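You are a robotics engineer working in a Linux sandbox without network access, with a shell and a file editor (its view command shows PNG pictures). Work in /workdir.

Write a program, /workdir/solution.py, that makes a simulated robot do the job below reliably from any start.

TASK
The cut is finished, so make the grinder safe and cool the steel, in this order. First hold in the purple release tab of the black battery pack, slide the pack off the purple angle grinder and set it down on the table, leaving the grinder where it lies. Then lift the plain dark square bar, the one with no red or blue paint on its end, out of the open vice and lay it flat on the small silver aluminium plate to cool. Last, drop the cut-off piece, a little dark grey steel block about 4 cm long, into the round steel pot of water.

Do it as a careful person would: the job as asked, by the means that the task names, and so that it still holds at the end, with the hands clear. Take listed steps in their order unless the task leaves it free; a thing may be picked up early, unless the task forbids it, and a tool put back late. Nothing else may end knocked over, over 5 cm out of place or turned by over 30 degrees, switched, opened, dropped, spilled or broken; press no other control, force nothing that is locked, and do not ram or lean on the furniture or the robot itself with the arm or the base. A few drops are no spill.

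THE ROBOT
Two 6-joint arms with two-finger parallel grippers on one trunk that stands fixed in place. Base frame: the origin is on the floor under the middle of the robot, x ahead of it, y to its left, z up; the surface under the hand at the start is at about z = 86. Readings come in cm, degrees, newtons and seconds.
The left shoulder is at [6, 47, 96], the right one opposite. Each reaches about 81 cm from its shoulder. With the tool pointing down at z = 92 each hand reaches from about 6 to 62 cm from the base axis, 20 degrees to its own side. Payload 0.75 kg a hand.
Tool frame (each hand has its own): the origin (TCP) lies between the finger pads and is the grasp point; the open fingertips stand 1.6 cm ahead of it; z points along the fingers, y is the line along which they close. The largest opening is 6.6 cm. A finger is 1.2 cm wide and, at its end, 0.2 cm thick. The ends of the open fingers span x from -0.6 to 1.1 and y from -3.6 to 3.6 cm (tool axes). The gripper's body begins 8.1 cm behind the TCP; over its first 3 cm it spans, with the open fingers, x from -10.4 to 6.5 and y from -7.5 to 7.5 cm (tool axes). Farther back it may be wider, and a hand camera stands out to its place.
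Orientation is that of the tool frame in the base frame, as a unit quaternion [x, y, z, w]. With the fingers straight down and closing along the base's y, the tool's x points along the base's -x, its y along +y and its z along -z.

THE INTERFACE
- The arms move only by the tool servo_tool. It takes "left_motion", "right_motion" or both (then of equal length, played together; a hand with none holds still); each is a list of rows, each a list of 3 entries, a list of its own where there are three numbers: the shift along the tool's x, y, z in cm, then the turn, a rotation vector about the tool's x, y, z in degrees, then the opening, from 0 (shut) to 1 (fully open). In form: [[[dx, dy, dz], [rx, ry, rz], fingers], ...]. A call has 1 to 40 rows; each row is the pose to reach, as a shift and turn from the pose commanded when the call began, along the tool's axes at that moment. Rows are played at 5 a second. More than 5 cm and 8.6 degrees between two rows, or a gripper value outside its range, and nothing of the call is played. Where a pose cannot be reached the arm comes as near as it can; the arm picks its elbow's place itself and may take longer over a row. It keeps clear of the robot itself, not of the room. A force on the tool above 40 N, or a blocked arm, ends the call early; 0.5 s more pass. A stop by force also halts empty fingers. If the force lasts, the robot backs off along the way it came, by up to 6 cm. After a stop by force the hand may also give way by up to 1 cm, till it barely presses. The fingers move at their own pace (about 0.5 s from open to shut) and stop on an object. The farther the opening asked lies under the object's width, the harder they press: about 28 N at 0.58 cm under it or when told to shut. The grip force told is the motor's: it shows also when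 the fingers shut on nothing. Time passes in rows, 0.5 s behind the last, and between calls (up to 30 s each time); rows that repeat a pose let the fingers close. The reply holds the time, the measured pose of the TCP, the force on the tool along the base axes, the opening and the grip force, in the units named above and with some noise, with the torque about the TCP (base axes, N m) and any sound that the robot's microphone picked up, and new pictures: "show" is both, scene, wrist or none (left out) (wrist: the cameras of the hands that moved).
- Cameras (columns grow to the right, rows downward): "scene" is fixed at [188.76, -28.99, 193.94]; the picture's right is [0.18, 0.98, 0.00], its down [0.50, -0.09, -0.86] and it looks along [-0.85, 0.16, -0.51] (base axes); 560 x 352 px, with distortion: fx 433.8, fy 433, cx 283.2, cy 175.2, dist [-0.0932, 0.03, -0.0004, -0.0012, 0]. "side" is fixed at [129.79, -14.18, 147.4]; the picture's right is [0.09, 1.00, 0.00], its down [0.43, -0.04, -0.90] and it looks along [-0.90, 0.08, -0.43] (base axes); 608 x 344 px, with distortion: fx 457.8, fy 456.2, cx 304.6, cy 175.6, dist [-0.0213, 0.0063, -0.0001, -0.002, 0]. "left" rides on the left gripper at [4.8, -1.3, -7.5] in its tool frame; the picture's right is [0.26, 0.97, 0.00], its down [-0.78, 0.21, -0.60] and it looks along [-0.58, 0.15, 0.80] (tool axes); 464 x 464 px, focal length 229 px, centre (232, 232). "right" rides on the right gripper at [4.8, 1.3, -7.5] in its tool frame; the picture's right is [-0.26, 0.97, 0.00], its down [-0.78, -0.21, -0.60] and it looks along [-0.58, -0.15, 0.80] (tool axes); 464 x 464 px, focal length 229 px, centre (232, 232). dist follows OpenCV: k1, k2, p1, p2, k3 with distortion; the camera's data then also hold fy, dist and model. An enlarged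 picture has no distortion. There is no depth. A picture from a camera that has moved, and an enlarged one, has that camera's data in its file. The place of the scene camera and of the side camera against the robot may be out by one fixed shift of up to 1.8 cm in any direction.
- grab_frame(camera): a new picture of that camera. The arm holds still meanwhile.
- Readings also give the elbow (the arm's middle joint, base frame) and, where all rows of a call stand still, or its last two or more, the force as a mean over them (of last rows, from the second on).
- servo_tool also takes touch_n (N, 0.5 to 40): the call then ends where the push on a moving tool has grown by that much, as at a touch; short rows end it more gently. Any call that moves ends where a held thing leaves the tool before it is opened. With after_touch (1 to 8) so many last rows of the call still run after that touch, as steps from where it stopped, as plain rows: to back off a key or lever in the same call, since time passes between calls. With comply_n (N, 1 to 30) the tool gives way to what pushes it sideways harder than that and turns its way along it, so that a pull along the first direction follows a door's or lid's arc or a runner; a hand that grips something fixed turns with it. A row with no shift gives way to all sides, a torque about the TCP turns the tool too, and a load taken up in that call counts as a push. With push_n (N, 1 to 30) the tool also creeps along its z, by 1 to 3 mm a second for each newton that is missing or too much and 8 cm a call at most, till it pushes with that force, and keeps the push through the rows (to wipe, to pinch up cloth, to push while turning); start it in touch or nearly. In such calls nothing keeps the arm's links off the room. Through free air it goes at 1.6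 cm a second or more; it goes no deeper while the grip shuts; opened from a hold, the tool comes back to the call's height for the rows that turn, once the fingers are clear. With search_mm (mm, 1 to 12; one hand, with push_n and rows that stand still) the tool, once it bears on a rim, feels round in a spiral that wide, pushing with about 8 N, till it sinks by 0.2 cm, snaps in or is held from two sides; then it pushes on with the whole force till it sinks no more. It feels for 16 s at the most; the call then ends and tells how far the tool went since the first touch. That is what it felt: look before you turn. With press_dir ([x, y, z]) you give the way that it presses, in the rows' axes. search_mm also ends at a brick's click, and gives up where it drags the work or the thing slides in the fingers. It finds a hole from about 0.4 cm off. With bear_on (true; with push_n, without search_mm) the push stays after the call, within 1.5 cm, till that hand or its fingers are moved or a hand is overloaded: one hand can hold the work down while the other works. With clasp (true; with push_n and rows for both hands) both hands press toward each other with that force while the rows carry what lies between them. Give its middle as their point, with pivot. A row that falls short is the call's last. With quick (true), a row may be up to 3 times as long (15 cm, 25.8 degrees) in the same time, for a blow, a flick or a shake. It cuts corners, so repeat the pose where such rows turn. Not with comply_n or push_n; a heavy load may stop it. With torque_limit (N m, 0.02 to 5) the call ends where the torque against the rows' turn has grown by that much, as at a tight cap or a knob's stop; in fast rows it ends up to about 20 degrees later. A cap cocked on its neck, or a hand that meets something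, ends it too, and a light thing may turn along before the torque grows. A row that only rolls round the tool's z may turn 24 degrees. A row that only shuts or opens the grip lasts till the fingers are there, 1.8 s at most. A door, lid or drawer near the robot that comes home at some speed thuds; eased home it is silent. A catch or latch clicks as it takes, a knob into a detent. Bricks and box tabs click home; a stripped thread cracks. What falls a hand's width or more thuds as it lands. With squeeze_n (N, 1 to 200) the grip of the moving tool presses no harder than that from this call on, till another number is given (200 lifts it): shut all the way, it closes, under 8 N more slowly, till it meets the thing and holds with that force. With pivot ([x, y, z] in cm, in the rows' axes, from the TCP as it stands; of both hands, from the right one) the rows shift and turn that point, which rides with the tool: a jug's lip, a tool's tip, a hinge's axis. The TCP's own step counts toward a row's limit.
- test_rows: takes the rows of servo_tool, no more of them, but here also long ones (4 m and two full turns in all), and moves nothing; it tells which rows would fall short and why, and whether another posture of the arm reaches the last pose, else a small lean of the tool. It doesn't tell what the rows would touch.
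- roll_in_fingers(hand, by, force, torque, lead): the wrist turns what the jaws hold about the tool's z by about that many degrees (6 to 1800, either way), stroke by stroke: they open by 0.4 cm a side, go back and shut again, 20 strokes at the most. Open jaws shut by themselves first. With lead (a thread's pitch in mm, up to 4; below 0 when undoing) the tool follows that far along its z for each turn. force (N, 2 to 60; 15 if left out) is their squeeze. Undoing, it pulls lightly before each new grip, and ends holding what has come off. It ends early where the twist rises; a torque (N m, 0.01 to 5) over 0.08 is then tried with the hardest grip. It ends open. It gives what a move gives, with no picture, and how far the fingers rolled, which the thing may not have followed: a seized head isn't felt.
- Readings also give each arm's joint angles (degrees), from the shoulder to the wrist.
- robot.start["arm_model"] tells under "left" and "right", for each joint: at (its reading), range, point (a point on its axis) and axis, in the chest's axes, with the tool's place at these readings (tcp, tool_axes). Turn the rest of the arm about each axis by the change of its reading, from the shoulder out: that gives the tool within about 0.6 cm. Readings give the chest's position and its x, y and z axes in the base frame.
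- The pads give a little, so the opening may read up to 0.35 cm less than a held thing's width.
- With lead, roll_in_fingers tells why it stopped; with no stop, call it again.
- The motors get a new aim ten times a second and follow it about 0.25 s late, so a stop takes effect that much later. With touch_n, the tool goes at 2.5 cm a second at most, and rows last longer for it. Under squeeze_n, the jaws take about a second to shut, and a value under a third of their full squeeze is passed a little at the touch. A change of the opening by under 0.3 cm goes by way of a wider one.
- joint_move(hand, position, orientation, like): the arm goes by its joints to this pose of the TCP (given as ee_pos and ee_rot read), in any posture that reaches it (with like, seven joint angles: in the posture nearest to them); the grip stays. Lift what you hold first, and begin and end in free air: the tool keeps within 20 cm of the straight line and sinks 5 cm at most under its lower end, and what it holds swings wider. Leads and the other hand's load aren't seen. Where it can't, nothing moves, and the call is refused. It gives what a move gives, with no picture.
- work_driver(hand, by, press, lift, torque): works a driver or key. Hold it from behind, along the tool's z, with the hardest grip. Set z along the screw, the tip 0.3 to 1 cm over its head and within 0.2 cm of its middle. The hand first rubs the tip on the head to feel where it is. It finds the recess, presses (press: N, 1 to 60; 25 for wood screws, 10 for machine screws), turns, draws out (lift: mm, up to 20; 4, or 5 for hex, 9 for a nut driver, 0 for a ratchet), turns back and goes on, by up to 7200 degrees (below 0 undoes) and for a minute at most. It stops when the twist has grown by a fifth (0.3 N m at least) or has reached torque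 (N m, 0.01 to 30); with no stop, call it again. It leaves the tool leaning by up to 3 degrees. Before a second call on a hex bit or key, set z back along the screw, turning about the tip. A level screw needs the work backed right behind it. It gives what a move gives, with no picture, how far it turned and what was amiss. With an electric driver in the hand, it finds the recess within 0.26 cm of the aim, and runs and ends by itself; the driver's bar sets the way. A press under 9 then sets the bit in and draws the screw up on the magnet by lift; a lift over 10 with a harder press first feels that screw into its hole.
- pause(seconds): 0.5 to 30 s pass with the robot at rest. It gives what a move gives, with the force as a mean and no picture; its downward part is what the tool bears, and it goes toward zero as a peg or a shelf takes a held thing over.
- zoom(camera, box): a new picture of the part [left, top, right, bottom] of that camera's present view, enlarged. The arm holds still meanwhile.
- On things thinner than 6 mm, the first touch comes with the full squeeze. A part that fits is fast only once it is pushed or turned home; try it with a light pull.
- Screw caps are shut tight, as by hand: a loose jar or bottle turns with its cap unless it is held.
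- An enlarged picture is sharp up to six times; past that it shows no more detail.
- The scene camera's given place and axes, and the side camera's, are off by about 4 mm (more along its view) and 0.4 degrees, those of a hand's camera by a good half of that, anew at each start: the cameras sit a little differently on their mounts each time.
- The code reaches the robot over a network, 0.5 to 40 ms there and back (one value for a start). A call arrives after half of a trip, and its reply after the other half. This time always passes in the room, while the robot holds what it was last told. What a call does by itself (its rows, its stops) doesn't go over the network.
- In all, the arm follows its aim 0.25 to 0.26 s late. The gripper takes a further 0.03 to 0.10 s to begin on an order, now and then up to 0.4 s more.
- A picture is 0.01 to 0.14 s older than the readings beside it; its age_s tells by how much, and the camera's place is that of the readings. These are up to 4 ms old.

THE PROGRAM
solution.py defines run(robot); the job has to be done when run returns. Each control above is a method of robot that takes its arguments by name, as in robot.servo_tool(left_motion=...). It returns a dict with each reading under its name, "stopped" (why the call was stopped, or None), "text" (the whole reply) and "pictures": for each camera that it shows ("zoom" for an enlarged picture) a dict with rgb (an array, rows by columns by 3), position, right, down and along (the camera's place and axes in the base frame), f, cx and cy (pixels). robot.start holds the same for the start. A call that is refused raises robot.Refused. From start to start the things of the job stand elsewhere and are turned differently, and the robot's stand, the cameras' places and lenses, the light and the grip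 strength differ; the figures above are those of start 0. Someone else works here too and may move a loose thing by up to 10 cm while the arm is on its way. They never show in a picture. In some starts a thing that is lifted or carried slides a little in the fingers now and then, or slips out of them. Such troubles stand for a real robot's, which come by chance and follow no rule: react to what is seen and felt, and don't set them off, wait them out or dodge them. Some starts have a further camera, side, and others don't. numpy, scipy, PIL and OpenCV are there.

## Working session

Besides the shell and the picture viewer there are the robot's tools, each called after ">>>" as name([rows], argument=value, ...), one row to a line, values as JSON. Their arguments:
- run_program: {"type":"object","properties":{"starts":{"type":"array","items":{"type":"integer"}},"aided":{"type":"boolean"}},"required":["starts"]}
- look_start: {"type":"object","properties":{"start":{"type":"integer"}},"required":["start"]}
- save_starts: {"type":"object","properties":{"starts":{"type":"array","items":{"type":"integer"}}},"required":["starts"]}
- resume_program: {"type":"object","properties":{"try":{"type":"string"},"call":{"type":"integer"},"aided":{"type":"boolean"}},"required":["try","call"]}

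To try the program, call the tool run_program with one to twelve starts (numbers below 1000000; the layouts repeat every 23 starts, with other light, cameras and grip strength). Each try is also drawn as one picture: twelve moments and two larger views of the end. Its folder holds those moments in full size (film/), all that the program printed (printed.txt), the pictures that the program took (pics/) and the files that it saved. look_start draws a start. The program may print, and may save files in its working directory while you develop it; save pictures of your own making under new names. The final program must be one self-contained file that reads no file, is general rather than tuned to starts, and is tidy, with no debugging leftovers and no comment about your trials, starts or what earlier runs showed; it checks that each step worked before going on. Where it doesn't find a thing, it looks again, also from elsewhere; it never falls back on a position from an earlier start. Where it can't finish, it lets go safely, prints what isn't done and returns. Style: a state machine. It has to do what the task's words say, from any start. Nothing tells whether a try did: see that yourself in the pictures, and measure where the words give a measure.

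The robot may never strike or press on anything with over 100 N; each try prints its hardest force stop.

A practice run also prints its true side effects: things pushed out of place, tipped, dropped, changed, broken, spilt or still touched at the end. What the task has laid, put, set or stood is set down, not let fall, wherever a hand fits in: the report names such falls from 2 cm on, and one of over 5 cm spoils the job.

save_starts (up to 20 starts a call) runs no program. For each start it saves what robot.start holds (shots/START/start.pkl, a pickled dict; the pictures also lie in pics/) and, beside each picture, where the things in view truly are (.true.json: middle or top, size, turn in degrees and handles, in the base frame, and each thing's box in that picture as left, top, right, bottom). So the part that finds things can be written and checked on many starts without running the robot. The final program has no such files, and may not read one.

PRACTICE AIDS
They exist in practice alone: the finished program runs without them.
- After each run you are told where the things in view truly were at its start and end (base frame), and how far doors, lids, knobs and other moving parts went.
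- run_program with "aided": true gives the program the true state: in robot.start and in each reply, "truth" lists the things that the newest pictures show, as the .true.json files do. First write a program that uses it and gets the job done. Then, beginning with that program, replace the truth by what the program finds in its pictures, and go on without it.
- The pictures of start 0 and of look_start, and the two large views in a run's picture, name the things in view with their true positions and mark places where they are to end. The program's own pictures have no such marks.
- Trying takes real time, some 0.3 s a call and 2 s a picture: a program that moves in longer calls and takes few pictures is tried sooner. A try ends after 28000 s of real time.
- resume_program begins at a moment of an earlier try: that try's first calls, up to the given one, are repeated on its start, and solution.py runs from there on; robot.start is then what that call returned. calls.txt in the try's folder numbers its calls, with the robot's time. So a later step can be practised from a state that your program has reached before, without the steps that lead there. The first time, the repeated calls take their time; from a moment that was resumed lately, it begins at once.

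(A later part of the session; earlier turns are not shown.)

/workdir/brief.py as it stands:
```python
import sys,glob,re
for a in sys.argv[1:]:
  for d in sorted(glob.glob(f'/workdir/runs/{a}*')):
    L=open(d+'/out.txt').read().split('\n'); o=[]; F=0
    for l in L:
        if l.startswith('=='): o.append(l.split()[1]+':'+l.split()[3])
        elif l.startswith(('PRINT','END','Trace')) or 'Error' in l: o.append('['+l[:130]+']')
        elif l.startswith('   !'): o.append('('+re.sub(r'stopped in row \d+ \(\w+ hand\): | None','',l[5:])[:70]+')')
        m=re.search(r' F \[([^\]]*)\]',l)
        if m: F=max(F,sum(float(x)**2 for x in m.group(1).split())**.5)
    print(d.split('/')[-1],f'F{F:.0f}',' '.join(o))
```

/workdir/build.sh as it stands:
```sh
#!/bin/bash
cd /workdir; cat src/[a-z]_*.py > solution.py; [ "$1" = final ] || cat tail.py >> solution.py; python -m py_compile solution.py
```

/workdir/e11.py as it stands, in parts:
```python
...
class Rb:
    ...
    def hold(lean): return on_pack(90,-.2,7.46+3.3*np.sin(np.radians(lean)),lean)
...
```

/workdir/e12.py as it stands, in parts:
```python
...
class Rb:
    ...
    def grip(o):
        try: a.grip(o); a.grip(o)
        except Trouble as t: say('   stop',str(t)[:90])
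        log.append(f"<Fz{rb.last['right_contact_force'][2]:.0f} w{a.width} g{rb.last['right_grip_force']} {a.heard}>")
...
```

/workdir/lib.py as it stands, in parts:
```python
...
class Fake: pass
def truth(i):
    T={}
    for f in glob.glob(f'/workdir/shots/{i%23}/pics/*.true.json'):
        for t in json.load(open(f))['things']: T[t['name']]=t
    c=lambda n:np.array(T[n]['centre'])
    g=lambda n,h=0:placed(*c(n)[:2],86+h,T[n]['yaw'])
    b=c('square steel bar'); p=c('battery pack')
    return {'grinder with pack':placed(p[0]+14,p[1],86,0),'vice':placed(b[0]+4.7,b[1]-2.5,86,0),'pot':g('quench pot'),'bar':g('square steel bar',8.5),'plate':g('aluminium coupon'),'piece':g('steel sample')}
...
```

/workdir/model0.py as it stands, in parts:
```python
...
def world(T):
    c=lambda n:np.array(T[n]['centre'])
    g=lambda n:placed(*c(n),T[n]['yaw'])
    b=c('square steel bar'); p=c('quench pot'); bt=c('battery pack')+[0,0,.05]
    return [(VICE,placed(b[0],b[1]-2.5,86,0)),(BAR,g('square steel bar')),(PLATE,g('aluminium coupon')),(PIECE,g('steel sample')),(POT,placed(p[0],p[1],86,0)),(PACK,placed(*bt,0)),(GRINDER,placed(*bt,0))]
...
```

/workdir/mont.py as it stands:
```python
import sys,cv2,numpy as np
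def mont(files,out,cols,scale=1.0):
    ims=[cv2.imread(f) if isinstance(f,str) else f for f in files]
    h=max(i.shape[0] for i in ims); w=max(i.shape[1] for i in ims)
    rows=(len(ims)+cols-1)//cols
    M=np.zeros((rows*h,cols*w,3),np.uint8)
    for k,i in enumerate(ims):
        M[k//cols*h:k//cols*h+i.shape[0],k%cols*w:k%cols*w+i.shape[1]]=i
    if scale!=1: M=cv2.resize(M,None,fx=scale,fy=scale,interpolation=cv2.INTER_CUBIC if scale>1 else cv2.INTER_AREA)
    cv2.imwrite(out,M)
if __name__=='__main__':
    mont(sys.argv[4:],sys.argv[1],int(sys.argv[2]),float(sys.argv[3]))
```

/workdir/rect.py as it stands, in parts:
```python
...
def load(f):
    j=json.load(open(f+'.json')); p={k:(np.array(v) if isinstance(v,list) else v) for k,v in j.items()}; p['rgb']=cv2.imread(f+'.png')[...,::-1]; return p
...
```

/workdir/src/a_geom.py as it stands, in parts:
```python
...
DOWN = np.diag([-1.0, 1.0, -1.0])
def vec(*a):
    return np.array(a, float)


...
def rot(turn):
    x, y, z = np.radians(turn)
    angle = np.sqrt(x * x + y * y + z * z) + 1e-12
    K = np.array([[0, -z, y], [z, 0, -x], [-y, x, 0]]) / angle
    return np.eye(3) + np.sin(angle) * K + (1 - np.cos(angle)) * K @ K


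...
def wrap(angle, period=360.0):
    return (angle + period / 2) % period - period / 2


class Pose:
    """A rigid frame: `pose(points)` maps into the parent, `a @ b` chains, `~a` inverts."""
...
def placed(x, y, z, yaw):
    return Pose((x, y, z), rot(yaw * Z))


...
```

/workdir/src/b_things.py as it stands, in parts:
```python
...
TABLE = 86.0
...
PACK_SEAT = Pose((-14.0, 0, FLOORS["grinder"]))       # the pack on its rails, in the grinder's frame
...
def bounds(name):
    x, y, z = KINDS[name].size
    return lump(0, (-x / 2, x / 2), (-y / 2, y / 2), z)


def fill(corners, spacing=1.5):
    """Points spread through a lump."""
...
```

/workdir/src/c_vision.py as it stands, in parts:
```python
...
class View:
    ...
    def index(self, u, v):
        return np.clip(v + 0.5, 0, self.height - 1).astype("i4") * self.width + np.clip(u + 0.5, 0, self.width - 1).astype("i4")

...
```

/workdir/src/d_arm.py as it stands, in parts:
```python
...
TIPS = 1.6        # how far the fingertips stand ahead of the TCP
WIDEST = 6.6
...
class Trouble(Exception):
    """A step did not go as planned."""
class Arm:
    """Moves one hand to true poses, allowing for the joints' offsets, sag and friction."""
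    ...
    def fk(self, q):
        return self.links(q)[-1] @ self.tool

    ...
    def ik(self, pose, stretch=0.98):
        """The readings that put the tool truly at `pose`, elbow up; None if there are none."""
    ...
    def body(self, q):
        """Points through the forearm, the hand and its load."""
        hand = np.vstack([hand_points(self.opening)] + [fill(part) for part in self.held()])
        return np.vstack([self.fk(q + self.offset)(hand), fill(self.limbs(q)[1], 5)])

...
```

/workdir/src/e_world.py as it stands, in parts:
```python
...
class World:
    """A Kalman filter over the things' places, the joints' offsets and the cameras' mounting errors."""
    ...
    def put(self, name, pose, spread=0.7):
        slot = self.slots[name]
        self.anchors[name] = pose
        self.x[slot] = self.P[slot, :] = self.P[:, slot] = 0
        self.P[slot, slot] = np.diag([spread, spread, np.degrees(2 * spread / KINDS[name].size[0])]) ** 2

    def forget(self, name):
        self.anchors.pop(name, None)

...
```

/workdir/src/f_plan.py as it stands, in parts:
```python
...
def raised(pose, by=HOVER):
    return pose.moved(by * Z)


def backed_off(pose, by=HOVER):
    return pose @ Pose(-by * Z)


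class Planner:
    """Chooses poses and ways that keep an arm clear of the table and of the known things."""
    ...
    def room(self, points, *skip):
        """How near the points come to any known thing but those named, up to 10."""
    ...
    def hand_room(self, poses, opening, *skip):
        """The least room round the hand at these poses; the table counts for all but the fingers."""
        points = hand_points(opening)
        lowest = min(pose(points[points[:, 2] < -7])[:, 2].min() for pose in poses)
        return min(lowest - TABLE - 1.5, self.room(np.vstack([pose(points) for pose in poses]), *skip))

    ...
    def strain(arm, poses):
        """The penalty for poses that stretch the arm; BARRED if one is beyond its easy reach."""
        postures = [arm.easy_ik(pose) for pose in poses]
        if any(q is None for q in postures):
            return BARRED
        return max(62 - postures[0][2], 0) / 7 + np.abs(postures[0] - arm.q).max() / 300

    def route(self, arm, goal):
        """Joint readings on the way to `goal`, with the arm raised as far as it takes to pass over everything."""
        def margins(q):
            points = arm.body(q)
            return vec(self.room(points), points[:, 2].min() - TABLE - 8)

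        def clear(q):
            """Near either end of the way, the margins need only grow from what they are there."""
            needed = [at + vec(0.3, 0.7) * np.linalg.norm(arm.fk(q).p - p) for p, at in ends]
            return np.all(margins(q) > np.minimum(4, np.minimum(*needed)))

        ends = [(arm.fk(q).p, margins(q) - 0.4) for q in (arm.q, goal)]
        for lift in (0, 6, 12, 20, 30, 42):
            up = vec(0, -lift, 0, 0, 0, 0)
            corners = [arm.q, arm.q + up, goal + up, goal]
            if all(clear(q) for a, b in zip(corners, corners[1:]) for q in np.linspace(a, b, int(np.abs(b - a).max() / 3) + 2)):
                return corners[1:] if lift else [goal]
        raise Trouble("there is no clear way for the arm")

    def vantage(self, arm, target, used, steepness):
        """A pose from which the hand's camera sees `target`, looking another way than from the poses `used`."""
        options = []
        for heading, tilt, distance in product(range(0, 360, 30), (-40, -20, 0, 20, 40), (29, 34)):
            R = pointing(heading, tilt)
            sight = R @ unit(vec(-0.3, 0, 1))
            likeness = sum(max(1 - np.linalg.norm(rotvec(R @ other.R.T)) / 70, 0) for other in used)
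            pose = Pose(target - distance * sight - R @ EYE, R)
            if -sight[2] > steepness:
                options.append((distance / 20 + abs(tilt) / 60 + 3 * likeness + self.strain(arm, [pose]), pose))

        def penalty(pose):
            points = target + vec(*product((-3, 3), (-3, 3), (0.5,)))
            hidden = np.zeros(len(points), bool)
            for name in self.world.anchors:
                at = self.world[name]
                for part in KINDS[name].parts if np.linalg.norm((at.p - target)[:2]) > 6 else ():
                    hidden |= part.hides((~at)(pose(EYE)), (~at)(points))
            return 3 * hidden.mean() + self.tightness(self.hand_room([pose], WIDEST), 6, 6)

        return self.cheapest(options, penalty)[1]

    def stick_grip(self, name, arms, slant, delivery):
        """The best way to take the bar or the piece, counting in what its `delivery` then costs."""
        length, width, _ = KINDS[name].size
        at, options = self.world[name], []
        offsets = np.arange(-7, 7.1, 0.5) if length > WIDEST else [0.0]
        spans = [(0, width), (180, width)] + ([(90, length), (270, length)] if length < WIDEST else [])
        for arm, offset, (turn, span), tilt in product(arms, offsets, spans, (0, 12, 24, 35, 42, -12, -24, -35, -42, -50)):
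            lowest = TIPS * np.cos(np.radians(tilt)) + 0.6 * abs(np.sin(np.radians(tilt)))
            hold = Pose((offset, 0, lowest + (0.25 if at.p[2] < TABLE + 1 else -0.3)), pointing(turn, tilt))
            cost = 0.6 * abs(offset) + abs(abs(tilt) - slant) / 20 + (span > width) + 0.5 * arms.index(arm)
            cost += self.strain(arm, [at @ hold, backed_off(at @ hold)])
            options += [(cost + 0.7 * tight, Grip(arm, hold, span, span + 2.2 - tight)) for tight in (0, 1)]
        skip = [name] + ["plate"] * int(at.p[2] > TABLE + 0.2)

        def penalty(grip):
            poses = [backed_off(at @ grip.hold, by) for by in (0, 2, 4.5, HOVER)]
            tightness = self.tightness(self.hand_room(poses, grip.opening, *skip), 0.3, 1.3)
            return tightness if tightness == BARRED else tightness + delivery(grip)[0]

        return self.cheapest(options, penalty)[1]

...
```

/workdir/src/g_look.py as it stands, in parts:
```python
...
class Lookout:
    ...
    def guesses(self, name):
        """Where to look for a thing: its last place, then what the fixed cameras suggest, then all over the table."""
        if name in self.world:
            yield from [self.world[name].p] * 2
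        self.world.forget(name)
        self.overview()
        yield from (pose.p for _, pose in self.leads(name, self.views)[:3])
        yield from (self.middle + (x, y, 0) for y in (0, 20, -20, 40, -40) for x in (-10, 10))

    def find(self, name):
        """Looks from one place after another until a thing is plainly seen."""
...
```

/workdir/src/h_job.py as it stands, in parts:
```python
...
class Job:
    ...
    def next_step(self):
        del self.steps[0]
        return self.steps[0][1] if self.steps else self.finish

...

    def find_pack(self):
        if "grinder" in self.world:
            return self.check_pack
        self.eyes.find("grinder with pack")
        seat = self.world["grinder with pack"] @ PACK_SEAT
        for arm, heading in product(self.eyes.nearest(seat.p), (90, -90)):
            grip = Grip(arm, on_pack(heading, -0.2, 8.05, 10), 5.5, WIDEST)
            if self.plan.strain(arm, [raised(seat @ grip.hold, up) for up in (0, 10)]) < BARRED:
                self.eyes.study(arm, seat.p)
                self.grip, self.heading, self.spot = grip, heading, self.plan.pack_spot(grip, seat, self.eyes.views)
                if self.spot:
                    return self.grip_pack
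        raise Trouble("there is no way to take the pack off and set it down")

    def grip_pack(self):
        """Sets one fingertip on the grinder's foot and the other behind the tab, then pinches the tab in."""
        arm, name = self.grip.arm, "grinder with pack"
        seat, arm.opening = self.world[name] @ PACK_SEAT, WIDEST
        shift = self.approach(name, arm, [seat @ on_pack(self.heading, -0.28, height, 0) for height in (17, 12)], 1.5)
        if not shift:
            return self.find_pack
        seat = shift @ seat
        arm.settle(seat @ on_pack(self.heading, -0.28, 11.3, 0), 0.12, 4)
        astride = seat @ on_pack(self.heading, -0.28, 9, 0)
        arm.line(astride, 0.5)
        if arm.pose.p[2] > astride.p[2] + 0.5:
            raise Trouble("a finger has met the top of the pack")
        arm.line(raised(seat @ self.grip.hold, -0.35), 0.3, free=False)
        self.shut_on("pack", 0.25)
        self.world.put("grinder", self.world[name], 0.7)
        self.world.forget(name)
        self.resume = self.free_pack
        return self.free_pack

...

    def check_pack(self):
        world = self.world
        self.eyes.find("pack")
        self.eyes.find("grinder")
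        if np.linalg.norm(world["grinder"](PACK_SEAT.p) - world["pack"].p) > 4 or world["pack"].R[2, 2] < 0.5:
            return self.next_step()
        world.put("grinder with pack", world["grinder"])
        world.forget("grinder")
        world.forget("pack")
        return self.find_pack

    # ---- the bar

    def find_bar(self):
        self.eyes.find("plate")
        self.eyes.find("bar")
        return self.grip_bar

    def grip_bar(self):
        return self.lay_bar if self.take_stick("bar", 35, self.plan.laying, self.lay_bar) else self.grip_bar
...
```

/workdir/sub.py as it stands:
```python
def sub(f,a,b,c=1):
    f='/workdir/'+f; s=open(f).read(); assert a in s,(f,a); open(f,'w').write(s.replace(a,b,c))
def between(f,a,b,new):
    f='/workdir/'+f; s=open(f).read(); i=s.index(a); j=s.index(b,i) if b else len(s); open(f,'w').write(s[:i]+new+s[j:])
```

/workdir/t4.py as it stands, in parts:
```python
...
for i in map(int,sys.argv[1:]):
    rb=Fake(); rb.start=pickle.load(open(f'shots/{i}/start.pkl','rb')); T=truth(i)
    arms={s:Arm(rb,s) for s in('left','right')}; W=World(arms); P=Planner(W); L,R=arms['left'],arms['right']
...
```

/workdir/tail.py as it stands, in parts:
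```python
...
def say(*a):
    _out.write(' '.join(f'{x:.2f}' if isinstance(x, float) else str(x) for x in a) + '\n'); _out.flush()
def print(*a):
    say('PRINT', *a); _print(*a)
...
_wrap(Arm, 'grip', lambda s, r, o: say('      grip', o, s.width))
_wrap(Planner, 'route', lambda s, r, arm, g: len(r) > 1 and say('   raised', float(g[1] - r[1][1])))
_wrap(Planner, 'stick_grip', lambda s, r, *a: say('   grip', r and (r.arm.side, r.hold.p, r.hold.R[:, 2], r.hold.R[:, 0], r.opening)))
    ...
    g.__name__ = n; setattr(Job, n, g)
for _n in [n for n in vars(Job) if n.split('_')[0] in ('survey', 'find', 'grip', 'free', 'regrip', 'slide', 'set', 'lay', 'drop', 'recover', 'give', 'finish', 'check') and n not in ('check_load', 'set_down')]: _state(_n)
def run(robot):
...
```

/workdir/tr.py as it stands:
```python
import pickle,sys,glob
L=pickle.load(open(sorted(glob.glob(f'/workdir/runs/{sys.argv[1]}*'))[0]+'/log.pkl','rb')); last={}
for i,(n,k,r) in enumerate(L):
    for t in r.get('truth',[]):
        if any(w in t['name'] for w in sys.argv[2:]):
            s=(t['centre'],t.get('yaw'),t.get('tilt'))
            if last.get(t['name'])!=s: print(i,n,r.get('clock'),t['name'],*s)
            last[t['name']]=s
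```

```bash
cd /workdir && python - <<'E'
from sub import *
f='src/f_plan.py'
between(f,'    def route(self, arm, goal):','    def vantage','''    def route(self, arm, goal):
        """Joint readings on the way to `goal`, with the hand drawn up at both ends as far as it takes to pass freely."""
        def margins(q):
            points = arm.body(q)
            return vec(self.room(points), points[:, 2].min() - TABLE - 8)

        def spare(a, b, ends, growth):
            """The least margin to spare from a to b; near the `ends` it need only grow from what it is there."""
            way = np.linspace(a, b, int(np.abs(b - a).max() / 3) + 2)
            places = np.array([arm.fk(q).p for q in way])
            needed = [margins(q) - 0.5 + growth * np.linalg.norm(places - arm.fk(q).p, axis=1)[:, None] for q in ends]
            return (np.array([margins(q) for q in way]) - np.minimum(4, np.min(needed, 0))).min()

        def drawn_up(q, by):
            pose = arm.fk(q + arm.offset)
            tops = [arm.ik(raised(pose, by)), arm.ik(backed_off(pose, by)), q - vec(0, 1.4 * by, 0, 0, 0, 0)]
            return max(((min(spare(q, top, [q], 0), 0), top) for top in tops if top is not None), key=lambda pair: pair[0])

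        routes = []
        for by in (0, 5, 10, 16, 23, 30):
            (leaving, a), (arriving, b) = (drawn_up(q, by) if by else (0, q) for q in (arm.q, goal))
            routes.append((min(leaving, arriving, spare(a, b, (a, b), vec(0.3, 0.7))), [a, b, goal] if by else [goal]))
            if routes[-1][0] >= 0:
                break
        least, corners = max(routes, key=lambda pair: pair[0])
        if least < -1.5:
            raise Trouble("there is no clear way for the arm")
        return corners

''')
sub('tail.py',"say('   raised', float(g[1] - r[1][1]))","say('   raised', arm.fk(r[0]).p - arm.fk(arm.q).p, arm.fk(r[1]).p - arm.fk(g).p)")
E
./build.sh; cat lib.py | head -40
cat > t10.py <<'E'
from lib import *
def go(P,arm,pose,tag):
    q=arm.ik(pose); t0=time.time()
    try: r=P.route(arm,q)
    except Trouble: return f' {tag}:FAIL'
    c=[arm.q]+r; m=min(P.room(arm.body(x)) for a,b in zip(c,c[1:]) for x in np.linspace(a,b,25))
    s=f' {tag}:{np.linalg.norm(arm.fk(r[0]).p-arm.fk(arm.q).p)*(len(r)>1):.0f}/{m:.1f}/{time.time()-t0:.1f}s'; arm.q=q; return s
for i in map(int,sys.argv[1:]):
    rb=Fake(); rb.start=pickle.load(open(f'shots/{i}/start.pkl','rb')); T=truth(i)
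    arms={s:Arm(rb,s) for s in('left','right')}; W=World(arms); P=Planner(W); L,R=arms['left'],arms['right']
    for n,p in T.items(): W.put(n,p)
    park=lambda a:Pose(a.shoulder+vec(24,0,22),DOWN)
    o=f'{i:2d}'
    for name,slant in (('bar',35),('piece',0)):
        d=lru_cache(P.dropping); deliver=P.laying if name=='bar' else (lambda g:d(g.arm,g.span))
        g=P.stick_grip(name,[L,R],slant,deliver); a=g.arm; at=W[name]; o+=' '+a.side[0]
        o+=go(P,a,P.vantage(a,at.p,[],0.6),'v'); a.opening=g.opening
        o+=go(P,a,backed_off(at@g.hold),'h')
        a.q=a.ik(backed_off(raised(at@g.hold,3),4)); a.opening=0; a.load=(name,~g.hold); W.forget(name)
        c,p=deliver(g); o+=go(P,a,raised(p) if name=='bar' else backed_off(p),'c')
        a.load=None; a.opening=g.opening; a.q=a.ik(backed_off(p,5))
        if name=='bar': W.put('bar',p@~g.hold)
        else: o+=go(P,a,P.vantage(a,W['pot'].p,[],0.93) or a.pose,'pv')
        o+=go(P,a,park(a),'p')
    print(o,flush=True)
E
(python t10.py 21 11 0 1 2 3 4 5 6 7 8 9 > t10a.txt & python t10.py 10 12 13 14 15 16 17 18 19 20 22 > t10b.txt; wait); cat t10a.txt t10b.txt
```

```text
import glob,pickle,json,sys,time,os
for _f in sorted(glob.glob('/workdir/src/[a-z]_*.py')): exec(compile(open(_f).read(),_f,'exec'))
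from mont import mont
np.set_printoptions(precision=2,suppress=True,linewidth=200)
cv2.setNumThreads(1)
class Fake: pass
def truth(i):
    T={}
    for f in glob.glob(f'/workdir/shots/{i%23}/pics/*.true.json'):
        for t in json.load(open(f))['things']: T[t['name']]=t
    c=lambda n:np.array(T[n]['centre'])
    g=lambda n,h=0:placed(*c(n)[:2],86+h,T[n]['yaw'])
    b=c('square steel bar'); p=c('battery pack')
    return {'grinder with pack':placed(p[0]+14,p[1],86,0),'vice':placed(b[0]+4.7,b[1]-2.5,86,0),'pot':g('quench pot'),'bar':g('square steel bar',8.5),'plate':g('aluminium coupon'),'piece':g('steel sample')}
def undist(p,zoom=1):
    if 'dist' not in p: return p
    K=np.array([[p['f'],0,p['cx']-.5],[0,p['fy'],p['cy']-.5],[0,0,1]]); K2=K.copy(); K2[1,1]=p['f']
    return dict(p,rgb=cv2.undistort(p['rgb'],K,p['dist'],None,K2))
def draw(W,view,scale=1,mask=True,extra=()):
    im=cv2.resize(np.ascontiguousarray(view.rgb[...,::-1]),None,fx=scale,fy=scale,interpolation=cv2.INTER_CUBIC); im=(255*(im/255.)**.7).astype('u1')
    if mask:
        cs,_=cv2.findContours(cv2.resize(view.open,im.shape[1::-1],interpolation=0),cv2.RETR_LIST,cv2.CHAIN_APPROX_SIMPLE); cv2.drawContours(im,cs,-1,(255,128,0),1)
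    m=W.marks(view,list(W.anchors),7)
    for P,col in [(m.points,(0,255,255))]+[(outline([e],view.pose.p,5/view.f).points,(0,0,255)) for e in extra]:
        for u in (view.project(P)+.5)*scale-.5:
            if abs(u).max()<5000: cv2.circle(im,tuple(map(int,u*16)),12,col,-1,cv2.LINE_AA,4)
    return im
def err(name,a,b): return np.r_[(a.p-b.p)[:2],wrap(a.yaw-b.yaw,KINDS[name].period or 1e-6)]
21 l v:0/10.0/0.2s h:0/3.9/0.3s c:16/5.0/1.3s p:10/2.5/0.5s r v:0/5.4/0.2s h:0/3.6/0.4s c:10/3.5/1.3s pv:0/4.2/0.2s p:0/10.0/0.2s
11 l v:0/10.0/0.2s h:0/4.4/0.2s c:5/5.3/0.5s p:0/2.8/0.1s l v:0/10.0/0.1s h:0/2.3/0.2s c:13/2.5/0.9s pv:0/4.2/0.3s p:0/10.0/0.1s
 0 l v:0/10.0/0.2s h:0/3.9/0.3s c:10/5.0/0.8s p:0/2.5/0.1s l v:0/10.0/0.1s h:0/6.1/0.2s c:5/3.1/0.7s pv:0/3.5/0.2s p:5/3.5/0.5s
 1 l v:0/10.0/0.2s h:0/3.9/0.4s c:5/5.0/0.6s p:0/2.5/0.1s l v:0/10.0/0.1s h:0/6.1/0.1s c:5/3.1/0.6s pv:0/3.5/0.2s p:5/3.5/0.5s
 2 l v:0/10.0/0.2s h:0/4.4/0.2s c:5/5.3/0.7s p:0/2.8/0.1s l v:0/10.0/0.1s h:0/6.1/0.2s c:5/2.9/0.7s pv:0/3.2/0.2s p:5/3.2/0.6s
 3 l v:0/10.0/0.2s h:0/4.4/0.2s c:16/5.3/1.2s p:0/2.8/0.1s l v:0/8.2/0.2s h:5/4.6/0.9s c:10/4.1/1.1s pv:0/3.8/0.4s p:0/10.0/0.2s
 4 l v:0/10.0/0.2s h:0/4.4/0.3s c:5/5.3/0.9s p:0/2.8/0.2s l v:0/10.0/0.1s h:0/5.2/0.3s c:10/4.0/1.5s pv:0/3.8/0.5s p:0/10.0/0.3s
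 5 l v:0/10.0/0.2s h:0/4.4/0.2s c:5/5.3/0.7s p:0/2.8/0.1s l v:0/10.0/0.1s h:0/5.6/0.2s c:10/4.1/1.1s pv:0/3.8/0.4s p:0/10.0/0.2s
 6 l v:0/10.0/0.2s h:0/4.4/0.3s c:5/5.3/0.8s p:0/2.8/0.2s l v:0/10.0/0.1s h:0/5.4/0.3s c:10/4.1/1.2s pv:0/3.8/0.4s p:0/10.0/0.2s
 7 l v:0/10.0/0.2s h:0/4.4/0.6s c:16/5.3/1.3s p:0/2.8/0.1s l v:0/7.9/0.1s h:0/5.3/0.3s c:10/4.1/1.1s pv:0/3.8/0.3s p:0/10.0/0.1s
 8 l v:0/10.0/0.2s h:0/4.4/0.2s c:16/5.3/1.4s p:0/2.8/0.1s l v:0/10.0/0.1s h:0/5.8/0.3s c:10/4.2/1.4s pv:0/3.8/0.3s p:0/10.0/0.1s
 9 l v:0/10.0/0.2s h:0/4.4/0.6s c:5/5.3/0.5s p:0/2.8/0.1s l v:0/10.0/0.1s h:0/4.9/0.3s c:10/4.2/1.3s pv:0/3.8/0.4s p:0/10.0/0.1s
10 l v:0/10.0/0.2s h:0/3.9/0.3s c:5/4.7/0.6s p:0/2.5/0.1s l v:0/10.0/0.1s h:0/6.1/0.1s c:5/3.1/0.6s pv:0/3.5/0.2s p:5/3.5/0.5s
12 l v:0/10.0/0.2s h:0/3.9/0.5s c:5/5.0/0.6s p:0/2.5/0.1s l v:0/10.0/0.1s h:0/6.0/0.1s c:10/3.7/0.9s pv:0/2.8/0.2s p:5/2.8/0.5s
13 l v:0/10.0/0.2s h:0/4.4/0.5s c:5/5.3/0.6s p:0/2.8/0.1s l v:0/8.4/0.1s h:5/4.1/1.2s c:10/4.2/1.4s pv:0/3.7/0.4s p:0/10.0/0.2s
14 l v:0/10.0/0.2s h:0/5.0/0.3s c:5/5.2/0.9s p:0/3.3/0.1s l v:0/8.6/0.1s h:5/4.2/1.0s c:10/3.9/1.4s pv:0/3.8/0.3s p:0/10.0/0.1s
15 l v:0/10.0/0.2s h:0/4.4/0.7s c:10/5.3/1.4s p:5/2.8/0.5s l v:0/10.0/0.1s h:0/6.1/0.3s c:5/4.0/1.1s pv:0/3.8/0.3s p:0/10.0/0.1s
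16 l v:0/10.0/0.1s h:0/4.4/0.3s c:5/5.3/0.6s p:0/2.8/0.1s l v:0/10.0/0.1s h:0/6.1/0.2s c:5/4.1/1.1s pv:0/4.2/0.3s p:0/10.0/0.1s
17 l v:0/10.0/0.2s h:0/3.9/0.4s c:16/5.0/1.7s p:10/2.5/0.8s l v:0/10.0/0.1s h:0/6.1/0.1s c:5/3.1/0.8s pv:0/3.5/0.2s p:5/3.5/0.7s
18 l v:0/10.0/0.2s h:0/3.9/0.3s c:16/5.0/1.3s p:10/2.5/0.5s l v:0/10.0/0.1s h:0/6.1/0.1s c:5/3.1/0.5s pv:0/3.5/0.1s p:5/3.5/0.4s
19 l v:0/10.0/0.2s h:0/3.9/0.5s c:10/5.0/1.1s p:10/2.5/0.6s l v:0/10.0/0.1s h:0/6.1/0.2s c:10/3.8/1.1s pv:0/2.8/0.1s p:5/2.8/0.4s
20 l v:0/10.0/0.1s h:0/4.4/0.3s c:5/5.3/0.9s p:0/2.8/0.2s l v:0/8.2/0.1s h:5/4.7/0.7s c:10/4.0/1.5s pv:0/4.2/0.3s p:0/10.0/0.2s
22 l v:0/10.0/0.2s h:0/4.4/0.2s c:5/5.3/0.6s p:0/2.8/0.1s l v:0/10.0/0.1s h:0/5.6/0.2s c:5/4.0/0.9s pv:0/3.8/0.3s p:0/10.0/0.1s
```

```bash
cd /workdir && python - <<'E'
from sub import *
f='src/h_job.py'
between(f,'    def find_pack(self):','        for arm, heading in product','''    def standing_pack(self):
        """The pack's pose on the grinder, and the name of the thing by which that is known."""
        if "pack" in self.world:
            return self.world["pack"], "pack"
        return self.world["grinder with pack"] @ PACK_SEAT, "grinder with pack"

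    def find_pack(self):
        if "grinder" in self.world:
            return self.check_pack
        self.eyes.find("grinder with pack")
        return self.plan_pack

    def plan_pack(self):
        seat, _ = self.standing_pack()
''')
sub(f,'''        arm, name = self.grip.arm, "grinder with pack"
        seat, arm.opening = self.world[name] @ PACK_SEAT, WIDEST
''','''        arm, (seat, name) = self.grip.arm, self.standing_pack()
        arm.opening = WIDEST
''')
sub(f,'''        self.world.put("grinder", self.world[name], 0.7)
        self.world.forget(name)
''','''        if name in self.world:
            self.world.put("grinder", self.world[name])
            self.world.forget(name)
''')
between(f,'    def check_pack(self):','    # ---- the bar','''    def check_pack(self):
        self.eyes.find("pack")
        self.eyes.find("grinder")
        pack, seat = self.world["pack"], self.world["grinder"] @ PACK_SEAT
        return self.plan_pack if np.linalg.norm(pack.p - seat.p) < 4 and pack.R[2, 2] > 0.5 else self.next_step()

''')
sub('tail.py',"'free', 'regrip', 'slide'","'plan', 'free', 'slide'")
E
./build.sh
```

```text
(no output)
```

>>> run_program(starts=[44,35], aided=true)

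```text
start 44: the program ran to its end; ended at 287 s after 131 calls; force stops 0; side effects: none; picture: runs/030_start44/film.png
truly, at the start (base frame, cm): angle grinder middle [52.4, -34.7, 90.8], turned 0.0 degrees; square steel bar middle [47.6, -7.5, 95.1], turned 90.0 degrees; aluminium coupon middle [55.7, 25.1, 86.2], turned -6.0 degrees; steel sample middle [33.0, 0.0, 86.6], turned 162.0 degrees; quench pot middle [33.0, -10.0, 92.5], turned 90.0 degrees; battery release tab middle [35.5, -30.5, 96.2], turned to -0.0 degrees (shut 0.0, open 14.0); battery pack middle [38.3, -30.5, 92.1], turned 0.0 degrees; ear defenders middle [40.0, 60.0, 90.1], turned 90.0 degrees; vice jaw middle [54.0, -10.0, 92.5], slid to 3.0 (shut 0.0, open 3.2)
truly, at the end (base frame, cm): angle grinder middle [52.9, -34.6, 90.8], turned 0.0 degrees; square steel bar middle [55.8, 25.0, 87.0], turned -173.0 degrees; aluminium coupon middle [55.8, 25.5, 86.2], turned -8.0 degrees; steel sample middle [30.7, -2.3, 86.6], turned 162.0 degrees; quench pot middle [33.0, -10.0, 92.5], turned 90.0 degrees; battery release tab middle [32.8, -42.0, 95.3], turned to -0.0 degrees (shut 0.0, open 14.0); battery pack middle [35.6, -42.0, 91.2], turned 0.0 degrees; ear defenders middle [40.0, 60.0, 90.1], turned 90.0 degrees
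truly, parts that move: battery release tab turns from 0 (shut) to 14 (open) degrees: -0 at the start, -0 to 14 on the way, -0 at the end; vice jaw slides from 0 (shut) to 32 (open) mm: 30 at the start, 30 to 30 on the way, 30 at the end; cut-off disc turns from 0 (shut) to 360 (open) degrees: 0 at the start, 0 to 0 on the way, 0 at the end; vice screw handle turns from 0 (shut) to 2880 (open) degrees: 2700 at the start, 2700 to 2700 on the way, 2700 at the end; grinder switch slides from 0 (shut) to 12 (open) mm: 0 at the start, 0 to 0 on the way, 0 at the end
grip_piece: stopped in row 6 (right hand): the held thing left the tool; the commanded pose is now the measured one
grip_piece: there is no way to grip the piece
grip_piece: there is no way to grip the piece
grip_piece: there is no way to grip the piece
grip_piece: there is no way to grip the piece
grip_piece: there is no way to grip the piece
grip_piece: there is no way to grip the piece
grip_piece: there is no way to grip the piece
Not done: the piece is not in the pot

start 35: the program ran to its end; ended at 271 s after 125 calls; force stops 0; side effects: none; picture: runs/030_start35/film.png
truly, at the start (base frame, cm): angle grinder middle [57.4, -29.7, 90.8], turned 0.0 degrees; square steel bar middle [52.6, -2.5, 95.1], turned 90.0 degrees; aluminium coupon middle [57.8, 27.7, 86.2], turned 113.0 degrees; steel sample middle [34.9, 5.7, 86.6], turned 18.0 degrees; quench pot middle [38.0, -5.0, 92.5], turned 90.0 degrees; battery release tab middle [40.5, -25.5, 96.2], turned to -0.0 degrees (shut 0.0, open 14.0); battery pack middle [43.3, -25.5, 92.1], turned 0.0 degrees; ear defenders middle [45.0, 65.0, 90.1], turned 90.0 degrees; vice jaw middle [59.0, -5.0, 92.5], slid to 3.0 (shut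 0.0, open 3.2)
truly, at the end (base frame, cm): angle grinder middle [57.9, -29.5, 90.8], turned 0.0 degrees; square steel bar middle [57.5, 27.8, 87.0], turned 112.0 degrees; aluminium coupon middle [58.6, 27.9, 86.2], turned 111.0 degrees; steel sample middle [37.7, -5.1, 87.0], turned 24.0 degrees; quench pot middle [38.0, -5.0, 92.5], turned 90.0 degrees; battery release tab middle [38.4, -37.0, 95.3], turned to -0.0 degrees (shut 0.0, open 14.0); battery pack middle [41.2, -37.0, 91.2], turned 0.0 degrees; ear defenders middle [45.0, 65.0, 90.1], turned 90.0 degrees
truly, parts that move: battery release tab turns from 0 (shut) to 14 (open) degrees: -0 at the start, -0 to 14 on the way, -0 at the end; vice jaw slides from 0 (shut) to 32 (open) mm: 30 at the start, 30 to 30 on the way, 30 at the end; grinder switch slides from 0 (shut) to 12 (open) mm: 0 at the start, 0 to 0 on the way, 0 at the end; cut-off disc turns from 0 (shut) to 360 (open) degrees: 0 at the start, 0 to 0 on the way, -0 at the end; vice screw handle turns from 0 (shut) to 2880 (open) degrees: 2700 at the start, 2700 to 2700 on the way, 2700 at the end
```

```bash
cd /workdir; python brief.py 030
```

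```text
030_start35 F34 survey:0 find_pack:4 plan_pack:6 grip_pack:15 (26 click) free_pack:26 (29 pop) slide_pack:29 set_pack:34 check_pack:43 find_bar:45 grip_bar:49 lay_bar:63 check_bar:81 find_piece:90 grip_piece:90 drop_piece:102 check_piece:116 finish:123 [END t 377]
030_start44 F33 survey:0 find_pack:4 plan_pack:6 grip_pack:15 (25 click) free_pack:25 (28 pop) slide_pack:28 set_pack:33 check_pack:43 find_bar:45 grip_bar:47 lay_bar:63 check_bar:81 find_piece:89 grip_piece:89 (104 the held thing left the tool; the commanded pose is now the measur) [PRINT grip_piece: stopped in row 6 (right hand): the held thing left the tool; the commanded pose is now the measured one] recover:104 find_piece:106 grip_piece:108 [PRINT grip_piece: there is no way to grip the piece] recover:108 find_piece:110 grip_piece:112 [PRINT grip_piece: there is no way to grip the piece] recover:112 find_piece:113 grip_piece:115 [PRINT grip_piece: there is no way to grip the piece] recover:115 find_piece:116 grip_piece:118 [PRINT grip_piece: there is no way to grip the piece] recover:118 find_piece:119 grip_piece:121 [PRINT grip_piece: there is no way to grip the piece] recover:121 find_piece:122 grip_piece:124 [PRINT grip_piece: there is no way to grip the piece] recover:124 find_piece:125 grip_piece:127 [PRINT grip_piece: there is no way to grip the piece] recover:127 give_up:128 finish:129 [PRINT Not done: the piece is not in the pot] [END t 409]
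```

```bash
cd /workdir && python tr.py 030_start44 sample pack | tail -32; grep -n "== grip_piece call 89" -A36 runs/030_start44/out.txt | grep -v "view\|firm" | cut -c1-200
```

```text
0 start 0.0 steel sample [33.0, 0.0, 86.6] 162.0 0
0 start 0.0 battery pack [38.3, -30.5, 92.1] 0.0 0
26 servo_tool 72.1 battery pack [38.5, -30.4, 92.1] 0.0 0
27 servo_tool 73.7 battery pack [38.8, -30.3, 92.1] 0.0 0
28 servo_tool 75.3 battery pack [38.7, -30.3, 92.3] 0.0 3
29 servo_tool 78.3 battery pack [38.2, -30.6, 94.1] 0.0 1
33 servo_tool 84.8 battery pack [38.1, -30.7, 101.2] -1.0 1
34 servo_tool 87.8 battery pack [35.3, -42.1, 101.2] -1.0 2
35 servo_tool 89.9 battery pack [35.3, -41.8, 94.2] 0.0 2
36 servo_tool 91.9 battery pack [35.3, -42.0, 91.8] 0.0 2
37 servo_tool 93.0 battery pack [35.4, -42.0, 91.3] 0.0 1
38 servo_tool 94.1 battery pack [35.6, -42.0, 91.3] 0.0 0
39 servo_tool 95.3 battery pack [35.6, -42.0, 91.2] 0.0 0
40 servo_tool 96.4 battery pack [35.6, -42.0, 91.3] 0.0 1
42 servo_tool 99.5 battery pack [35.6, -42.0, 91.3] 0.0 0
43 servo_tool 101.8 battery pack [35.6, -42.0, 91.2] 0.0 0
102 servo_tool 229.2 steel sample [33.1, 0.0, 86.6] 162.0 0
103 servo_tool 231.6 steel sample [33.1, 0.1, 89.5] 162.0 0
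104 servo_tool 233.6 steel sample [30.7, -2.3, 86.6] 162.0 180
149:== grip_piece call 89 t 294
150-   grip ('right', array([0.  , 0.  , 1.84]), array([ 0.67,  0.  , -0.74]), array([-0.74,  0.  , -0.67]), np.float64(3.4000000000000004))
151-   go right [ 22.55  -0.09 103.85] z [ 0.34  0.   -0.94] q [ 78.  25.  61. -19.  89.  74.] err [0.08 0.19 0.13]
155-   grip ('right', array([0.  , 0.  , 1.84]), array([ 0.67,  0.  , -0.74]), array([-0.74,  0.  , -0.67]), np.float64(3.4000000000000004))
156-   go right [28.36  1.34 93.04] z [ 0.64 -0.2  -0.74] q [ 79.  41.  62. -41.  85. 100.] err [-0.06  0.21 -0.04]
159-   sees piece True 0.81 [-0.17 -0.05  0.22]
161-      line 98 [30.92  0.56 90.07] err [ 0.1  -0.13 -0.41] [-0.38 -0.05 -0.07] F [0.  2.7 4.4] w 3.40
164-   sees piece True 0.83 [-0.17 -0.06  0.16]
166-      line 100 [30.92  0.56 90.07] err [-0.1   0.06 -0.13] [-0.    0.34 -0.27] F [ 3.4  9.6 -5.1] w 3.40
167-      line 101 [32.83 -0.06 87.84] err [-0.03 -0.01 -0.01] [-0.02  0.16 -0.13] F [-2.1  7.5  9.1] w 3.46
168-      grip 0 1.10
169-      line 103 [32.83  0.04 90.82] err [ 0.01  0.01 -0.03] [ 0.15 -0.06 -0.02] F [-0.1  0.1 -8.6] w 1.10
170-   held [('steel sa', [33.1, 0.1, 89.5], 0)]
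171-   ! 104 stopped in row 6 (right hand): the held thing left the tool; the commanded pose is now the measured one None
172-PRINT grip_piece: stopped in row 6 (right hand): the held thing left the tool; the commanded pose is now the measured one
173-== recover call 104 t 341
174-      grip 3.40 3.42
175-      line 106 [27.01  1.82 97.41] err [-0.14  0.14  1.52] [ 2.01 -0.48  0.17] F [ 1.4 -3.7 -7.8] w 3.42
176-   let go
177-== find_piece call 106 t 344
179-   leads piece 0.69[-0.25 -0.05  0.13] 0.35[  6.05  -3.55 -30.59] 0.33[  4.65  -2.19 -17.  ]
180-   sees piece True 0.72 [-0.24 -0.04 -0.46]
184-== grip_piece call 108 t 349
185-   grip None
```

```bash
cd /workdir && python - <<'E'
from sub import *
f='src/f_plan.py'
between(f,'        offsets = np.arange(-7, 7.1, 0.5) if length','            lowest = TIPS','''        if length > WIDEST:
            ways = list(product(np.arange(-7, 7.1, 0.5), (0, 180), [width]))
        else:
            ways = [*product((0, -1.2, 1.2), (0, 20, 160, 180, 200, 340), [width]), (0, 90, length), (0, 270, length)]
        for arm, (offset, turn, span), tilt in product(arms, ways, (0, 12, 24, 35, 42, 50, -12, -24, -35, -42, -50)):
''')
sub(f,"cost = 0.6 * abs(offset) + abs(abs(tilt) - slant) / 20 + (span > width) + 0.5 * arms.index(arm)\n            cost += self.strain(",
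"cost = 0.6 * abs(offset) + abs(abs(tilt) - slant) / 20 + abs(wrap(turn, 90)) / 12 + (span > width)\n            cost += 0.5 * arms.index(arm) + self.strain(")
E
cat > t11.py <<'E'
from lib import *
i=int(sys.argv[1]); rng=np.random.default_rng(int(sys.argv[2])); N=int(sys.argv[3])
rb=Fake(); rb.start=pickle.load(open(f'shots/{i}/start.pkl','rb')); T=truth(i)
arms={s:Arm(rb,s) for s in('left','right')}; W=World(arms); P=Planner(W); L,R=arms['left'],arms['right']
for n,p in T.items():
    if n!='bar': W.put(n,p)
d=lru_cache(P.dropping); n=0
while n<N:
    a=rng.uniform(0,360); r=rng.uniform(6.8,11); p=placed(*(T['pot'].p+rot(a*Z)@X*r),rng.uniform(0,180))
    gap=P.room(p(fill(bounds('piece'),.4)),'piece')
    if gap<0.05: continue
    n+=1; W.put('piece',p); t0=time.time(); g=P.stick_grip('piece',[L,R],0,lambda g:d(g.arm,g.span))
    print(f'a {a:.0f} r {r:.1f} gap {gap:.1f} offrad {wrap(p.yaw-a,180):.0f} {time.time()-t0:.0f}s', g and f'{g.arm.side} off {g.hold.p[0]} z {g.hold.R[:,2]} op {g.opening:.1f} room {P.hand_room([p@g.hold],g.opening,"piece"):.1f}',flush=True)
E
(python t11.py 21 0 24 > t10a.txt & python t11.py 3 1 24 > t10b.txt; wait); sort -k2 -n t10a.txt; echo; sort -k2 -n t10b.txt
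```

```text
a 45 r 9.6 gap 1.2 offrad 72 6s left off 1.2 z [-0.57 -0.   -0.82] op 3.4 room 0.6
a 54 r 10.9 gap 1.3 offrad -73 6s None
a 63 r 10.4 gap 2.3 offrad 34 3s left off 0.0 z [-0.57 -0.   -0.82] op 3.4 room 2.0
a 72 r 10.8 gap 2.5 offrad -6 2s left off 0.0 z [-0.41 -0.   -0.91] op 3.4 room 1.3
a 86 r 10.5 gap 3.4 offrad -76 7s left off 0.0 z [ 0.   -0.57 -0.82] op 6.2 room 2.5
a 108 r 8.6 gap 1.6 offrad 77 9s left off 0.0 z [ 0.   -0.57 -0.82] op 6.2 room 0.9
a 129 r 9.2 gap 2.0 offrad -71 5s right off 0.0 z [ 0.   -0.57 -0.82] op 6.2 room 1.1
a 149 r 9.9 gap 1.6 offrad -21 1s right off 0.0 z [-0.57 -0.   -0.82] op 3.4 room 1.8
a 153 r 9.4 gap 1.2 offrad 26 2s right off 0.0 z [-0.57 -0.   -0.82] op 3.4 room 1.2
a 159 r 10.8 gap 3.5 offrad -69 4s right off 0.0 z [ 0.   -0.57 -0.82] op 6.2 room 2.5
a 175 r 10.5 gap 2.3 offrad -7 1s right off 0.0 z [-0.41  0.   -0.91] op 3.4 room 1.3
a 179 r 9.0 gap 0.9 offrad -38 2s right off 1.2 z [-0.57 -0.   -0.82] op 3.4 room 1.6
a 194 r 8.7 gap 0.4 offrad -26 2s right off 1.2 z [-0.57 -0.   -0.82] op 3.4 room 1.6
a 209 r 8.1 gap 1.3 offrad -88 5s right off 0.0 z [ 0.   -0.21 -0.98] op 6.2 room 0.8
a 214 r 8.2 gap 0.1 offrad 37 5s right off -1.2 z [ 0.38 -0.14 -0.91] op 3.4 room 0.7
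a 218 r 9.9 gap 2.3 offrad 59 2s right off 0.0 z [ 0.57  0.   -0.82] op 3.4 room 1.2
a 222 r 8.4 gap 0.4 offrad -42 4s right off 1.2 z [-0.57 -0.   -0.82] op 2.4 room 1.1
a 248 r 8.4 gap 0.4 offrad -44 4s right off -1.2 z [ 0.57  0.   -0.82] op 2.4 room 1.1
a 260 r 9.0 gap 0.7 offrad -24 3s right off -1.2 z [ 0.41  0.   -0.91] op 3.4 room 0.7
a 273 r 9.0 gap 1.8 offrad 74 7s None
a 287 r 7.8 gap 0.9 offrad 83 6s None
a 289 r 10.7 gap 3.1 offrad -61 4s None
a 296 r 8.8 gap 1.7 offrad -74 4s None
a 311 r 10.9 gap 0.5 offrad 41 7s None

a 2 r 7.9 gap 0.5 offrad 74 6s None
a 38 r 9.5 gap 0.8 offrad 30 7s None
a 53 r 10.2 gap 1.8 offrad 70 3s left off 0.0 z [-0.54  0.2  -0.82] op 3.4 room 1.1
a 59 r 8.4 gap 0.2 offrad -2 2s left off 1.2 z [-0.57  0.   -0.82] op 3.4 room 1.4
a 69 r 7.1 gap 0.3 offrad 85 5s None
a 73 r 7.9 gap 0.4 offrad 62 4s None
a 77 r 9.5 gap 2.1 offrad 67 3s left off 0.0 z [-0.    0.57 -0.82] op 6.2 room 1.2
a 88 r 10.0 gap 2.2 offrad -50 1s left off 0.0 z [-0.57  0.   -0.82] op 3.4 room 1.3
a 100 r 7.5 gap 0.4 offrad 75 7s None
a 101 r 8.8 gap 1.8 offrad 76 6s left off 0.0 z [-0.    0.57 -0.82] op 6.2 room 1.0
a 119 r 10.1 gap 2.6 offrad -64 2s left off 0.0 z [-0.67 -0.   -0.74] op 3.4 room 1.4
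a 163 r 7.4 gap 0.6 offrad 89 7s left off 0.0 z [ 0.   -0.57 -0.82] op 6.2 room 0.5
a 183 r 8.9 gap 1.0 offrad -48 4s left off 1.2 z [-0.57 -0.   -0.82] op 3.4 room 1.2
a 184 r 10.8 gap 2.5 offrad 22 1s left off 0.0 z [ 0.57  0.   -0.82] op 3.4 room 2.6
a 186 r 7.3 gap 0.2 offrad -74 7s None
a 213 r 7.9 gap 0.4 offrad -62 12s left off 1.2 z [-0.57 -0.   -0.82] op 2.4 room 0.3
a 259 r 10.3 gap 2.1 offrad -28 4s right off 0.0 z [ 0.54 -0.2  -0.82] op 3.4 room 1.7
a 280 r 9.4 gap 2.0 offrad 66 9s None
a 298 r 10.5 gap 2.3 offrad 1 8s None
a 298 r 8.5 gap 0.2 offrad -19 6s right off 0.0 z [ 0.2   0.07 -0.98] op 3.4 room 0.7
a 310 r 10.5 gap 2.0 offrad -45 6s None
a 322 r 8.6 gap 0.4 offrad -36 6s None
a 342 r 8.1 gap 0.7 offrad -85 6s None
a 347 r 7.4 gap 0.5 offrad -80 7s None
```

```bash
cd /workdir && ./build.sh
```

```text
(no output)
```

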